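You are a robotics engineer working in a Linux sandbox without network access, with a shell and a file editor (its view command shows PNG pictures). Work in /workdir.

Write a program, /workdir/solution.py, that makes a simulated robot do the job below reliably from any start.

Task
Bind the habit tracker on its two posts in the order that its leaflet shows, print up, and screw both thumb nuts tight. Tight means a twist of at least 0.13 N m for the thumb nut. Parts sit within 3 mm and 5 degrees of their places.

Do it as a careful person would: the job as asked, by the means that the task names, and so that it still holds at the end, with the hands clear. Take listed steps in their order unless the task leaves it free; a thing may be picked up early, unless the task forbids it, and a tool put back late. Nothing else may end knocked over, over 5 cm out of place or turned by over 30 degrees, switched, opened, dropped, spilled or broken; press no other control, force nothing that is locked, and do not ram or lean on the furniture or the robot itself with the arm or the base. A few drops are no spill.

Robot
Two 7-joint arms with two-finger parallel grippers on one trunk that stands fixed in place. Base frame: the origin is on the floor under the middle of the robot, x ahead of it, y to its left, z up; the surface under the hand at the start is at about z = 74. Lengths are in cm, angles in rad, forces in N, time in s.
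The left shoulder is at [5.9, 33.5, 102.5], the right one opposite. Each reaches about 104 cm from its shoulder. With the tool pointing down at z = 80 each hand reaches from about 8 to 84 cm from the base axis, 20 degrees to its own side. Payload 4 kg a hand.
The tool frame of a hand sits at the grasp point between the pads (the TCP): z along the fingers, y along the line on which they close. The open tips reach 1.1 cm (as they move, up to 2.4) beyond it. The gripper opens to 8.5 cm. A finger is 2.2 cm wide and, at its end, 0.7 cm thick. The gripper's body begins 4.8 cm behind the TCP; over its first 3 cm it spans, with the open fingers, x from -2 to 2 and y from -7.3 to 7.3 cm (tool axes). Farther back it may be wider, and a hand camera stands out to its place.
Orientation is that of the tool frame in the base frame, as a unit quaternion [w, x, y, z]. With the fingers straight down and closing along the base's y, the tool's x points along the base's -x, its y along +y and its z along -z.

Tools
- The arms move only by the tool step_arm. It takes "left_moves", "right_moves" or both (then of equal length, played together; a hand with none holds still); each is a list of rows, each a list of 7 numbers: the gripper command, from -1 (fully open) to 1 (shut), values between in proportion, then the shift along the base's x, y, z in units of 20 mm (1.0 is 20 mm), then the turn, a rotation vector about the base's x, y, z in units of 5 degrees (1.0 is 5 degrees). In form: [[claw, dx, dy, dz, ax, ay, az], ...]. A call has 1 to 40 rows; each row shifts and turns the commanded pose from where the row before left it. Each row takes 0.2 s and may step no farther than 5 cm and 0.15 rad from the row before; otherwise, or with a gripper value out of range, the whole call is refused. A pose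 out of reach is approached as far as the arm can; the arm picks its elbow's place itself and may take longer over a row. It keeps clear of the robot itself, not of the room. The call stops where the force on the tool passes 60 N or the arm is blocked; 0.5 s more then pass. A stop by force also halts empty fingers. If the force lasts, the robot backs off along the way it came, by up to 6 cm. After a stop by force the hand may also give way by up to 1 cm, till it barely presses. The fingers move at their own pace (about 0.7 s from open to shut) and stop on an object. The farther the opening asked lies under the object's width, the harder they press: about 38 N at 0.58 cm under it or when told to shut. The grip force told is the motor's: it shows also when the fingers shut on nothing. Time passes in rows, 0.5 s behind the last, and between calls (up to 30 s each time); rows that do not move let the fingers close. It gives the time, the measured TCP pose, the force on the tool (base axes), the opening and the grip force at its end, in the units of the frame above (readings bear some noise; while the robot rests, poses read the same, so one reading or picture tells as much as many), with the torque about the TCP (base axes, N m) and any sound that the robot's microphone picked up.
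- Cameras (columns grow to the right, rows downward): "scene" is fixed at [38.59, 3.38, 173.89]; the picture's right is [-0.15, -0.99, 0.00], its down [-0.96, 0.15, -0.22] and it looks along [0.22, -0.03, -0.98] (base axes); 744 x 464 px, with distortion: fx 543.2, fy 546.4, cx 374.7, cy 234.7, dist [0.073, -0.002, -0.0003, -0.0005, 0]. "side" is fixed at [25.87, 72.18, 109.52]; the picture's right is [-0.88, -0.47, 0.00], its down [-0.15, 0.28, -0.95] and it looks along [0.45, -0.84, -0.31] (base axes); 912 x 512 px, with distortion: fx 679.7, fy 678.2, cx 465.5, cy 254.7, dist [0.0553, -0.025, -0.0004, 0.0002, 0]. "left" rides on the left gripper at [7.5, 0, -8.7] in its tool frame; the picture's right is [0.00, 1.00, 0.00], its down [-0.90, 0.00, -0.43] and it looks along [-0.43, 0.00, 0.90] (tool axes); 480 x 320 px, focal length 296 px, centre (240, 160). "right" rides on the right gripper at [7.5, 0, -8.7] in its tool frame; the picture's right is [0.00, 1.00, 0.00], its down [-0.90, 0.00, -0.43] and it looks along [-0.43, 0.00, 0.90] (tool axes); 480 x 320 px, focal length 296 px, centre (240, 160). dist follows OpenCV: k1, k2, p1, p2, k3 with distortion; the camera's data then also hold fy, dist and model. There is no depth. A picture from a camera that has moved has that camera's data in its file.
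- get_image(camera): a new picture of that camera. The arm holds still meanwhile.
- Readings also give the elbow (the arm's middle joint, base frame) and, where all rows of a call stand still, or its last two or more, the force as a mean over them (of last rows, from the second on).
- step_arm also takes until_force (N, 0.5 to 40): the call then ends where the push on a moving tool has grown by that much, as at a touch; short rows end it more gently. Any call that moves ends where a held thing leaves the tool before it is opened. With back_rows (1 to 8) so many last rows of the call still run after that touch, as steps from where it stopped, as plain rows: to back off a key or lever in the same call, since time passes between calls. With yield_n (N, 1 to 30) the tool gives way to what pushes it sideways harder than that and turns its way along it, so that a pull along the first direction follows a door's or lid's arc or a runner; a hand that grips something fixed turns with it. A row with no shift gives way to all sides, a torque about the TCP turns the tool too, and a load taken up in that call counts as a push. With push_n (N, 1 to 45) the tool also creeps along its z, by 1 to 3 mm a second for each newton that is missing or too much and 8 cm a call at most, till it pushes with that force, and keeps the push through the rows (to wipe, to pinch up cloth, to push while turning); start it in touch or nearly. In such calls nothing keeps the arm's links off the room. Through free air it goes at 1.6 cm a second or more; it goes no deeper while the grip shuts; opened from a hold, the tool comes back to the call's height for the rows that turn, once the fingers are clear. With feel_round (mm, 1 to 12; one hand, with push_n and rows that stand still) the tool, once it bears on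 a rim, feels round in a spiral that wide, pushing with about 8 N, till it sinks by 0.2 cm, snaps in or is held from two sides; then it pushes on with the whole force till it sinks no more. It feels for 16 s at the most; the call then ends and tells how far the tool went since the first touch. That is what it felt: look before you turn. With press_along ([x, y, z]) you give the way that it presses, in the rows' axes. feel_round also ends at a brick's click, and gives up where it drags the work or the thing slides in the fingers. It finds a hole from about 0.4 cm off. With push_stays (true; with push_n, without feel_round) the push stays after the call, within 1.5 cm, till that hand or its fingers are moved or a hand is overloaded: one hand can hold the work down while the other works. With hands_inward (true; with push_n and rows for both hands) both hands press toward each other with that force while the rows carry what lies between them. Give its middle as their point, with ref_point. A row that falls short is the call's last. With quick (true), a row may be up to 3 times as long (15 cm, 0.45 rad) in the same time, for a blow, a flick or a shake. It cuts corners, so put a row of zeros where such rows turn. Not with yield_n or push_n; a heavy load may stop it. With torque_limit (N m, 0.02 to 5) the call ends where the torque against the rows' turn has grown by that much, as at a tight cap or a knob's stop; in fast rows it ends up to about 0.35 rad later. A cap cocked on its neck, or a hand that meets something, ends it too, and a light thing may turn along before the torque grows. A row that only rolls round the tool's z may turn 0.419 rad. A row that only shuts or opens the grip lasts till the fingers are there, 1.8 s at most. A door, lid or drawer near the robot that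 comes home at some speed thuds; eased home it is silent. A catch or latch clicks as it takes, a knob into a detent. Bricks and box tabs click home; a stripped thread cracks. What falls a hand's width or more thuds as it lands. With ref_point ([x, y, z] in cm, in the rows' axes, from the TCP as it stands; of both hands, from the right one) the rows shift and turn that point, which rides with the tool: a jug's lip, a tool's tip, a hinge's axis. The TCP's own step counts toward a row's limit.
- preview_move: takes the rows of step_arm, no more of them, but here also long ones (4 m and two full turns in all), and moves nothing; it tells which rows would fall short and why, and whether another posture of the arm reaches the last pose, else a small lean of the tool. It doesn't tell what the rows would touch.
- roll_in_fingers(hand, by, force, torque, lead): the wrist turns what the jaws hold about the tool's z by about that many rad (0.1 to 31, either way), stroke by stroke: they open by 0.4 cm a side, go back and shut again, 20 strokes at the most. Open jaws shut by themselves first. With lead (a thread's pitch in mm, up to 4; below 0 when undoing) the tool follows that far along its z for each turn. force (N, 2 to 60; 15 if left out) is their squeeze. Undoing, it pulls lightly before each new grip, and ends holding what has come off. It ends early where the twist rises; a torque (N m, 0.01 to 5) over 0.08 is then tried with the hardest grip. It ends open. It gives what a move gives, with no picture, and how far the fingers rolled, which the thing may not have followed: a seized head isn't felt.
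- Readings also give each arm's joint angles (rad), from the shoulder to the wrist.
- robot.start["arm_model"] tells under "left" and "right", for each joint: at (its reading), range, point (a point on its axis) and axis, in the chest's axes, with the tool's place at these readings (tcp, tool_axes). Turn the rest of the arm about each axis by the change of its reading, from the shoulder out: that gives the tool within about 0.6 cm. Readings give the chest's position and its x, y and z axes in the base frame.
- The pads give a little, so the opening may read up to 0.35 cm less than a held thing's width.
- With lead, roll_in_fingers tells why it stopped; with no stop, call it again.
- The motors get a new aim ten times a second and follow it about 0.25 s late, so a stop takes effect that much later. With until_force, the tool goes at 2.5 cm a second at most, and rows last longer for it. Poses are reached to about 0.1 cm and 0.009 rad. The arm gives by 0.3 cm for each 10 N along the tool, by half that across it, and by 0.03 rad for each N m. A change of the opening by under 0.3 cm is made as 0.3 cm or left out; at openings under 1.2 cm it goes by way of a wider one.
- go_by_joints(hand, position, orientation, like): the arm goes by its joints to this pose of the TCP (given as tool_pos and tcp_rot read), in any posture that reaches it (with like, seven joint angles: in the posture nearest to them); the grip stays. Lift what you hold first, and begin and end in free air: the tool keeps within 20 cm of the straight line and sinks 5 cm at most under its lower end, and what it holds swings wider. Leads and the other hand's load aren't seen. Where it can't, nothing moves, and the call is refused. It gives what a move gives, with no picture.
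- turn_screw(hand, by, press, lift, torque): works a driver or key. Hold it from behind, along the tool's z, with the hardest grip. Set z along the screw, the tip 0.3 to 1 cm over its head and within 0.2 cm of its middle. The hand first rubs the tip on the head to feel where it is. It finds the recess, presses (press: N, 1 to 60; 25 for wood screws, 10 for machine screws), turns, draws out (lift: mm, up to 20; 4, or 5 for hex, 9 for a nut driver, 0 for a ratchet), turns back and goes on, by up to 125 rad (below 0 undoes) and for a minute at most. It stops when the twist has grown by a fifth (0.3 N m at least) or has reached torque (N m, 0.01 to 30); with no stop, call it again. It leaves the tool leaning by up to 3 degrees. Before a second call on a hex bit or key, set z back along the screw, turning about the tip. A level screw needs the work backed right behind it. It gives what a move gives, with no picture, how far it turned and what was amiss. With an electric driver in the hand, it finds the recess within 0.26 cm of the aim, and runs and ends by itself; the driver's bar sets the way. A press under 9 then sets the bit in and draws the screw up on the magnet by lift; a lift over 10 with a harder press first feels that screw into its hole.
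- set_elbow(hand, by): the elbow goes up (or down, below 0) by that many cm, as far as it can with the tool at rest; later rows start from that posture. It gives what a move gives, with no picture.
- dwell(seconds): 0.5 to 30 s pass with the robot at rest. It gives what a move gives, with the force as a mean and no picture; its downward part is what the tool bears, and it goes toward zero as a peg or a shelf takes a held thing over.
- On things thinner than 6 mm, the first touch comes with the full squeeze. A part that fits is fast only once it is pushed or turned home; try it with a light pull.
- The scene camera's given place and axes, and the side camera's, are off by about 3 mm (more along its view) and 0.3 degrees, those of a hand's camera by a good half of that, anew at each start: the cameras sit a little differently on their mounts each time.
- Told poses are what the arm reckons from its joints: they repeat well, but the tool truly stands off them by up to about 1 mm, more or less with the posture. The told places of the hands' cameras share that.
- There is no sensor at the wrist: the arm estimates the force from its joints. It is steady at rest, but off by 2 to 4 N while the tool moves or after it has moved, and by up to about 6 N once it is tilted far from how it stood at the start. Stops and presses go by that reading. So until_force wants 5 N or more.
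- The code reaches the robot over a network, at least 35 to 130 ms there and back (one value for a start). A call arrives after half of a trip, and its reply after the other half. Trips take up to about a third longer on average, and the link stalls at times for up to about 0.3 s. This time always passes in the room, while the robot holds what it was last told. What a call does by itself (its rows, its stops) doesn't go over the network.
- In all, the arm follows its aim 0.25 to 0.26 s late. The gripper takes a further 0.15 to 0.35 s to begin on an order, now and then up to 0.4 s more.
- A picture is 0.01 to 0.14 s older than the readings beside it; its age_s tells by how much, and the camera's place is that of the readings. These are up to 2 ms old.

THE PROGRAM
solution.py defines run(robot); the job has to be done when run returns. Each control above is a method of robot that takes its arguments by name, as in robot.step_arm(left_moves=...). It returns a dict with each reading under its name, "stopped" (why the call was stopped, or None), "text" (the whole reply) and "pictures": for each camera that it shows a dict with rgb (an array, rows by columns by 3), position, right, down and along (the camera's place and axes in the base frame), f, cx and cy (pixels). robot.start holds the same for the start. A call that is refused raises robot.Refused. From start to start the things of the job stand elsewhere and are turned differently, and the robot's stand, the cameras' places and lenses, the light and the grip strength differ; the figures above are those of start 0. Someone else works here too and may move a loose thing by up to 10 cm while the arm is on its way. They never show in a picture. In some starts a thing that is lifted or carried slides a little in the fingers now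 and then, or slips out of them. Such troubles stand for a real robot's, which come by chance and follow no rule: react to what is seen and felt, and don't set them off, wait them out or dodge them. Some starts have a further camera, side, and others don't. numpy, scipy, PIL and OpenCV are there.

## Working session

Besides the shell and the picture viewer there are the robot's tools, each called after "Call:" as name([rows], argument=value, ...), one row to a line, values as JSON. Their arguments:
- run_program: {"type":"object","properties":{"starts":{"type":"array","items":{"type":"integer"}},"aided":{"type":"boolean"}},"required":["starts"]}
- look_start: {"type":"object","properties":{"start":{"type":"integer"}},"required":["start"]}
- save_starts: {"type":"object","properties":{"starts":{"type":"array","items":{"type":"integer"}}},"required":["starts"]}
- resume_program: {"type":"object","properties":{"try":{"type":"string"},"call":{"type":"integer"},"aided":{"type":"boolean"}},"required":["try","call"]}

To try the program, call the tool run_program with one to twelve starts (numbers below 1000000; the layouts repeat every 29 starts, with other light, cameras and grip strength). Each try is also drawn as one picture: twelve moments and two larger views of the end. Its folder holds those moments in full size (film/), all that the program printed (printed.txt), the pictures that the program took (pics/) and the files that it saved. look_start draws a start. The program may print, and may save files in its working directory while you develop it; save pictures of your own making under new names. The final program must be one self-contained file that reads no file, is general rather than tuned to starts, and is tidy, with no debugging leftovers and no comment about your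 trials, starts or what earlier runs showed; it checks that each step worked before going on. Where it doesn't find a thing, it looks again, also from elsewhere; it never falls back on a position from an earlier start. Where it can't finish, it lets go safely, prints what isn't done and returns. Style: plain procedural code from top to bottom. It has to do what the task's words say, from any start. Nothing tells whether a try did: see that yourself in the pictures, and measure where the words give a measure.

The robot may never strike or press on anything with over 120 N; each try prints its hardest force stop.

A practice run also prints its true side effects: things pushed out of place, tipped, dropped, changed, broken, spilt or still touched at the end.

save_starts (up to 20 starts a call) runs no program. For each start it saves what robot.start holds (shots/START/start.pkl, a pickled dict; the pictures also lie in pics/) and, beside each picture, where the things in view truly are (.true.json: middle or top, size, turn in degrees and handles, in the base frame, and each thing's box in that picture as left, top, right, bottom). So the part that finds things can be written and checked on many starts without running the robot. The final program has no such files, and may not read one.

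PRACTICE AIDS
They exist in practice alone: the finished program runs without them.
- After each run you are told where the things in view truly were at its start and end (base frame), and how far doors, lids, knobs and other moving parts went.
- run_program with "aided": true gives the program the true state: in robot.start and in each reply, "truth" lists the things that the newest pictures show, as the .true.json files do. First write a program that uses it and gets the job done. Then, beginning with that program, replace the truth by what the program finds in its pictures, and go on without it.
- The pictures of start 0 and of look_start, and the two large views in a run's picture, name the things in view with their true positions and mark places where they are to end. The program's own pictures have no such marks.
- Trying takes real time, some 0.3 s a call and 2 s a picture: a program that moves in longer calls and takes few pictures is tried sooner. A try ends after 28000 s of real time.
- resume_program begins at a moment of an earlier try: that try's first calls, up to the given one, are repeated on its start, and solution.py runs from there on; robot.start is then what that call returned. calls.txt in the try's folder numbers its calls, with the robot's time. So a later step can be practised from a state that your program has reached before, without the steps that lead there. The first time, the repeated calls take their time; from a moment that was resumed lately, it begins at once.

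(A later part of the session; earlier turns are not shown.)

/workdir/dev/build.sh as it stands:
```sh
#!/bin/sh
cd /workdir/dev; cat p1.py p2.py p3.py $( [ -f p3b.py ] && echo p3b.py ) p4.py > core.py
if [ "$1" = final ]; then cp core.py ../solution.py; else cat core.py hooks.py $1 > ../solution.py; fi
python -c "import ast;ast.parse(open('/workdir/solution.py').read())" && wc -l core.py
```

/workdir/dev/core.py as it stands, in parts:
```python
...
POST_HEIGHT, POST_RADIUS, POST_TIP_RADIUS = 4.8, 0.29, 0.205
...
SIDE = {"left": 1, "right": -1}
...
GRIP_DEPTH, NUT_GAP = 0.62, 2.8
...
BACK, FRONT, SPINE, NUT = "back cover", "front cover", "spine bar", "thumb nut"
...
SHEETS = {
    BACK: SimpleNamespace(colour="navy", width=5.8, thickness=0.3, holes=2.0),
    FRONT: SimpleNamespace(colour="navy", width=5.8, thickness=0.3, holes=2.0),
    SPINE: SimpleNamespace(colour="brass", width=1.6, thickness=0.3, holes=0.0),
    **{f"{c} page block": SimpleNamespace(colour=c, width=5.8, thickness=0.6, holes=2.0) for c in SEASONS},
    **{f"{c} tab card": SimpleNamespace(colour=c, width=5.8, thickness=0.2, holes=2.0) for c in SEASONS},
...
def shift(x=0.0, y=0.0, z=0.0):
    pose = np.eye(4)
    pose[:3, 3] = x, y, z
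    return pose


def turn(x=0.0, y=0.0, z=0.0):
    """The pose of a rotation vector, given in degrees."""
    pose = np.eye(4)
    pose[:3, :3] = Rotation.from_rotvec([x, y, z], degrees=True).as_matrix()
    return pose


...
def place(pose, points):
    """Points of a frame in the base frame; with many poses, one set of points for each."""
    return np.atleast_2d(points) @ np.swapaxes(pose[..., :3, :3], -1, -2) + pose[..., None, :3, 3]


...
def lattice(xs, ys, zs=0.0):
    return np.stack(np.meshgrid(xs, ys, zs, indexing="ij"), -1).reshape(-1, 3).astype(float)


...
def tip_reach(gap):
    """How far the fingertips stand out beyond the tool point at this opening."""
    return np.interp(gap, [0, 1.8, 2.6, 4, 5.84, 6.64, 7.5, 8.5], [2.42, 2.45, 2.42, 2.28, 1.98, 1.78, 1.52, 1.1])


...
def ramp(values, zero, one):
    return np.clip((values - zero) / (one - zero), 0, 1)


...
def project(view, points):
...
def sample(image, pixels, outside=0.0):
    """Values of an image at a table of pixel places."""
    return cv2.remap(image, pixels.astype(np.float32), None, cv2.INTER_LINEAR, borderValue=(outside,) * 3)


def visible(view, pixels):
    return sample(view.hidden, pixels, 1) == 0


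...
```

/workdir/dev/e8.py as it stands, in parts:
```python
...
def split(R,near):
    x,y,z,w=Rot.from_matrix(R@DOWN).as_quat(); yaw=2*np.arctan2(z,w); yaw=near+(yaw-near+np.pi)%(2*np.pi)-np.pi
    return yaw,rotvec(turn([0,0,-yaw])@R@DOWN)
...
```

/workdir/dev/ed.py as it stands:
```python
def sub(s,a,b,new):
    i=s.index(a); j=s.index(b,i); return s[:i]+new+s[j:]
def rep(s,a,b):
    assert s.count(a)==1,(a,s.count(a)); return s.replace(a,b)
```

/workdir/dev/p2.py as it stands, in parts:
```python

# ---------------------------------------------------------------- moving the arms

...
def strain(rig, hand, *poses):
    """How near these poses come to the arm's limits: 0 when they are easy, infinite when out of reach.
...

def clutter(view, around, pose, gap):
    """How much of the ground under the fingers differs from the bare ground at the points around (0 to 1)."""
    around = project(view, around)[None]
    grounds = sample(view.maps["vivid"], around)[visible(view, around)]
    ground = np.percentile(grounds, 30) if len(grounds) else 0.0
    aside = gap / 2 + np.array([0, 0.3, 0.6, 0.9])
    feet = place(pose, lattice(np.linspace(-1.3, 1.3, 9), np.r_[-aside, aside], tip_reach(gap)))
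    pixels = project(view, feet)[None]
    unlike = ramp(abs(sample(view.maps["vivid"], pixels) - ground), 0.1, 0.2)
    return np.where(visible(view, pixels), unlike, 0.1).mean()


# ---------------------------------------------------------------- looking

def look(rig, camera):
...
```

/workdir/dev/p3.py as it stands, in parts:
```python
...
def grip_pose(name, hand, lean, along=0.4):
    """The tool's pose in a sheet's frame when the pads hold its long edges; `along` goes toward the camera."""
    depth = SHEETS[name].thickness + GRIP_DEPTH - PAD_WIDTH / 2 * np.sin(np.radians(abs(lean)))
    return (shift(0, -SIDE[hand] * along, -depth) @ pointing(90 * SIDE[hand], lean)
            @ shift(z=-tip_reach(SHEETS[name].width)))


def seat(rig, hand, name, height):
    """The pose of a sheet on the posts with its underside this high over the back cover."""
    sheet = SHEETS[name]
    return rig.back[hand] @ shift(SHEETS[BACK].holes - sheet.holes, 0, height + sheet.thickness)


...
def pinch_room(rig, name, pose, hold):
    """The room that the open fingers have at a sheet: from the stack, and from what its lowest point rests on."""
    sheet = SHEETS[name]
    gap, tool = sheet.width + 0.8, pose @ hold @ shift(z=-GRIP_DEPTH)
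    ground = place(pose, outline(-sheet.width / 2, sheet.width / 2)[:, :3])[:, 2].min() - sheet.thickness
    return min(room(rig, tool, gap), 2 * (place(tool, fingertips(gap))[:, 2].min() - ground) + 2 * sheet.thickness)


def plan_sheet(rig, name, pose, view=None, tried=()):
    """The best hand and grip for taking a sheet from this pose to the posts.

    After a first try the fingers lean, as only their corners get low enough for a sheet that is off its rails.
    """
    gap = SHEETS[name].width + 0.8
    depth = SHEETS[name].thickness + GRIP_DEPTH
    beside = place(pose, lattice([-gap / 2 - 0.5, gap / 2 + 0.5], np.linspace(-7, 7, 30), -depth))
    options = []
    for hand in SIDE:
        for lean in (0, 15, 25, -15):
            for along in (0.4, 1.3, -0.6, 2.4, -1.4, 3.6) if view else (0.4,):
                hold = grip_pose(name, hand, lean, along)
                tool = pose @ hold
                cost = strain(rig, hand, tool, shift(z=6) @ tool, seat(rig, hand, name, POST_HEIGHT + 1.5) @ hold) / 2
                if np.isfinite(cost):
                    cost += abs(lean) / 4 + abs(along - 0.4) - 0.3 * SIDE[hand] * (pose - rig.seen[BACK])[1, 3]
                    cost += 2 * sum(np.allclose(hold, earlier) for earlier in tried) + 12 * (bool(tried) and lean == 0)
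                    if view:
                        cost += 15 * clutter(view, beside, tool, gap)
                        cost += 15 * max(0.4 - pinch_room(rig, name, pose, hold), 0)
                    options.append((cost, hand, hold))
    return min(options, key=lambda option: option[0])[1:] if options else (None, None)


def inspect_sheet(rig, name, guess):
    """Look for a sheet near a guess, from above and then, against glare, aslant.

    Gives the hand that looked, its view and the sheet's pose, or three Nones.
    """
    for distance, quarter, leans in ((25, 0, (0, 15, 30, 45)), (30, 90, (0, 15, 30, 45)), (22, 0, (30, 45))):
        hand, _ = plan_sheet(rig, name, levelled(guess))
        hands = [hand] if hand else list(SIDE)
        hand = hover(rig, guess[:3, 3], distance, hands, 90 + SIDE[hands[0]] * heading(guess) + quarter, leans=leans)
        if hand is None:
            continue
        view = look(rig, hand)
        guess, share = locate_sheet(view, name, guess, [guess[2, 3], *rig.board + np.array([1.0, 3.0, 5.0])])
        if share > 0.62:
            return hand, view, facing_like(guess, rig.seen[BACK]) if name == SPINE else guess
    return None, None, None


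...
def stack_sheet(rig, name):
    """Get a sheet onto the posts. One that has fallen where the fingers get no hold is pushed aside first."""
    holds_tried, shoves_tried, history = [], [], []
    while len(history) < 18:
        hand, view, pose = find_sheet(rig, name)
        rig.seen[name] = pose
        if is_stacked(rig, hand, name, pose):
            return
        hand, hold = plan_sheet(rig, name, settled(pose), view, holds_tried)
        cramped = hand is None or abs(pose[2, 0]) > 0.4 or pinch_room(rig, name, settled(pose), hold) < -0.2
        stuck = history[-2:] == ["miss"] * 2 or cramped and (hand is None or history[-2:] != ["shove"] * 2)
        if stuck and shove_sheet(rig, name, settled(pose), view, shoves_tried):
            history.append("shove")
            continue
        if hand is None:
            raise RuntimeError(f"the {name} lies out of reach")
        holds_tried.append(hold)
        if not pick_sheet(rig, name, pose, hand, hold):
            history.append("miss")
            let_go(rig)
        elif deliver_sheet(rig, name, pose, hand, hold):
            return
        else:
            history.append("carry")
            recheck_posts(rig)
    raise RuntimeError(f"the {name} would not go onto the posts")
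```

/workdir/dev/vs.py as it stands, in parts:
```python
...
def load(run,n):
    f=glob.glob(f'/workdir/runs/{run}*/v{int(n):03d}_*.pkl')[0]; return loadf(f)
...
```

View /workdir/dev/m.png

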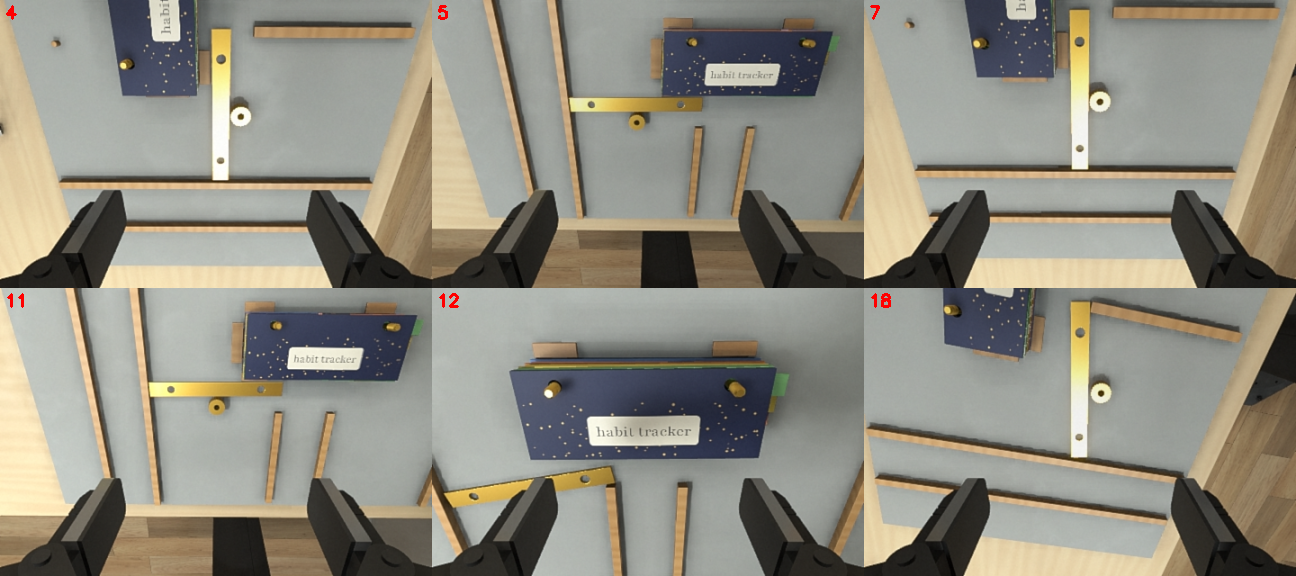

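```bash
cd /workdir/dev; cp core.py core_old.py; cat > /tmp/e.py <<'E'
from ed import *
s=open('p2.py').read()
s=sub(s,'def clutter','# ------','''def clutter(view, around, pose, gap):
    """How much of the ground under the fingers differs from the bare ground at the points around (0 to 1)."""
    aside = gap / 2 + np.array([0, 0.3, 0.6, 0.9])
    feet = place(pose, lattice(np.linspace(-1.3, 1.3, 9), np.r_[-aside, aside], tip_reach(gap)))
    around, feet = project(view, around)[None], project(view, feet)[None]
    bare = visible(view, around)
    if not bare.any():
        return 0.1
    vivid, white = (sample(view.maps[colour], feet) - np.percentile(sample(view.maps[colour], around)[bare], share)
                    for colour, share in (("vivid", 30), ("white", 60)))
    return np.where(visible(view, feet), np.maximum(ramp(abs(vivid), 0.1, 0.2), ramp(white, 0.25, 0.45)), 0.1).mean()


''')
open('p2.py','w').write(s)
s=open('p3.py').read()
s=sub(s,'def plan_sheet','def inspect_sheet','''def plan_sheet(rig, name, pose, view=None, tried=()):
    """The best hand and grip for taking a sheet from this pose to the posts.

    After a first try the fingers lean, as only their corners get low enough for a sheet that is off its rails,
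    and they keep away from the places along the sheet at which they got no hold.
    """
    gap = SHEETS[name].width + 0.8
    depth = SHEETS[name].thickness + GRIP_DEPTH
    beside = place(pose, lattice([-gap / 2 - 0.5, gap / 2 + 0.5], np.linspace(-7, 7, 30), -depth))
    options = []
    for hand in SIDE:
        for lean in (0, 15, 25, -15):
            for along in (0.4, 1.3, -0.6, 2.4, -1.4, 3.6, -2.6, -3.8) if view else (0.4,):
                hold = grip_pose(name, hand, lean, along)
                tool = pose @ hold
                cost = strain(rig, hand, tool, shift(z=6) @ tool, seat(rig, hand, name, POST_HEIGHT + 1.5) @ hold) / 2
                if np.isfinite(cost):
                    cost += abs(lean) / 4 + abs(along - 0.4) - 0.3 * SIDE[hand] * (pose - rig.seen[BACK])[1, 3]
                    cost += 12 * (len(tried) > 0 and lean == 0)
                    for earlier in tried:
                        apart = (place(hold, [0, 0, tip_reach(gap)]) - place(earlier, [0, 0, tip_reach(gap)]))[0, 1]
                        cost += 3 * ramp(abs(apart), 2.8, 1.0) + np.allclose(hold, earlier)
                    if view:
                        cost += 30 * clutter(view, beside, tool, gap)
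                        cost += 15 * max(0.4 - pinch_room(rig, name, pose, hold), 0)
                    options.append((cost, hand, hold))
    return min(options, key=lambda option: option[0])[1:] if options else (None, None)


''')
s=rep(s,'history[-2:] == ["miss"] * 2','history[-3:] == ["miss"] * 3')
open('p3.py','w').write(s)
E
PYTHONPATH=. python /tmp/e.py; ./build.sh
cat > t17.py <<'E'
import vs,core,core_v3,glob,re,numpy as np,collections
from core import *
def d(hand,hold,name):
    if hand is None: return None
    return (hand[0],round(float(-SIDE[hand]*place(hold,[0,0,tip_reach(SHEETS[name].width)])[0,1]),1),round(float(np.degrees(np.arcsin(-SIDE[hand]*-hold[1,2])))))
cnt=collections.Counter()
for dd in sorted(glob.glob('/workdir/runs/021_*'))+glob.glob('/workdir/runs/034_*'):
    t=open(dd+'/log.txt').read(); n=None
    for l in t.split('\n'):
        m=re.search(r' look (\d+)',l)
        if m: n=int(m.group(1))
        m=re.search(r'>> inspect_sheet (.*?) \(',l)
        if m: name=m.group(1)
        m=re.search(r'inspect_sheet -> \[\w+ _ \((\S+) (\S+) (\S+) h(\S+) t(\S+)\)',l)
        if m:
            x,y,z,h,tl=map(float,m.groups())
            if tl>8: continue
            r=vs.load(dd.split('/')[-1],n); rig=SimpleNamespace(**r['state']); pose=shift(x,y,z)@turn(z=h)
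            a=d(*core_v3.plan_sheet(rig,name,pose,r['v']),name); b=d(*plan_sheet(rig,name,pose,r['v']),name); cnt[a==b]+=1
            if a!=b or '034_' in dd: print(dd[-4:],n,name,(x,y,z,h),a,b,d(*plan_sheet(rig,name,pose,r['v'],[shift(y=9)]),name))
print(cnt)
E
python t17.py
```

```text
1658 core.py
1039 22 orange page block (50.3, 18.6, 76.26, -0.1) ('l', 0.4, -15) ('l', -0.6, 0) ('l', 0.4, -15)
1042 5 spine bar (62.97, 7.81, 75.16, 1.5) ('l', -1.4, -15) ('l', -2.6, -15) ('l', -2.6, -15)
1042 8 spine bar (62.94, 7.76, 75.06, 0.8) ('l', -1.4, -15) ('l', -2.6, -15) ('l', -2.6, -15)
1042 11 spine bar (62.98, 7.76, 75.09, 1.0) ('l', -1.4, -15) ('l', -2.6, -15) ('l', -2.6, -15)
1042 22 spine bar (57.53, 6.85, 75.26, 34.3) ('l', 1.3, -15) ('l', 2.4, -15) ('l', 2.4, -15)
1042 27 spine bar (57.7, 6.62, 74.99, 35.8) ('l', 1.3, -15) ('l', 1.3, -15) ('l', 1.3, -15)
1042 29 spine bar (57.69, 6.64, 74.99, 35.9) ('l', 1.3, -15) ('l', 1.3, -15) ('l', 1.3, -15)
1042 32 spine bar (57.8, 6.7, 75.11, 36.1) ('l', 1.3, -15) ('l', 1.3, -15) ('l', 1.3, -15)
1042 35 spine bar (55.73, 4.83, 74.99, 56.9) ('l', 1.3, -15) ('l', 1.3, -15) ('l', 1.3, -15)
1042 37 spine bar (55.77, 4.86, 74.95, 56.9) ('l', 1.3, -15) ('l', 1.3, -15) ('l', 1.3, -15)
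1042 39 spine bar (55.78, 4.84, 75.08, 56.9) ('l', 0.4, -15) ('l', 0.4, -15) ('l', 0.4, -15)
1042 42 spine bar (54.59, 2.53, 74.99, 82.3) ('l', 0.4, -15) ('l', -3.8, 0) ('l', -3.8, -15)
1042 44 spine bar (54.61, 2.52, 74.89, 82.1) ('l', -0.6, -15) ('l', -3.8, 0) ('l', -3.8, -15)
Counter({True: 129, False: 7})
```

```bash
cd /workdir/dev; ls; cat build.sh; wc -l p1.py p2.py p3.py p3b.py p4.py core.py
```

```text
build.sh
core.py
core_old.py
core_v1.py
core_v2.py
core_v3.py
data.py
dr.py
e1.py
e2.py
e3.py
e4.py
e5.py
e6.py
e7.py
e8.py
ed.py
ev.py
hooks.py
inj.py
leaf.pkl
lf.py
lg.sh
lib0.py
m.png
m2.png
mkcases.py
mkstate.py
mont.py
ortho.py
ov.py
ov0.png
ov1.png
ov2.png
ov3.png
ov4.png
p1.py
p2.py
p3.py
p3b.py
p4.py
samples.pkl
show.py
sm.py
st.py
st012.py
stats.py
t1.py
t10.py
t11.py
t12.py
t13.py
t14.py
t15.py
t16.py
t17.py
t2.py
t3.py
t4.py
t5.py
t6.py
t7.py
t8.py
t9.py
tl.py
tl2.py
vm.py
vs.py
x1.py
x1b.py
x2.py
x2b.py
x3.py
x4.py
x5.py
x6.py
x7.py
y1.py
y2.py
y2b.py
y3.py
y3b.py
y4.py
y5.py
y5b.py
#!/bin/sh
cd /workdir/dev; cat p1.py p2.py p3.py $( [ -f p3b.py ] && echo p3b.py ) p4.py > core.py
if [ "$1" = final ]; then cp core.py ../solution.py; else cat core.py hooks.py $1 > ../solution.py; fi
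python -c "import ast;ast.parse(open('/workdir/solution.py').read())" && wc -l core.py
   637 p1.py
   261 p2.py
   396 p3.py
   326 p3b.py
    38 p4.py
  1658 core.py
  3316 total
```

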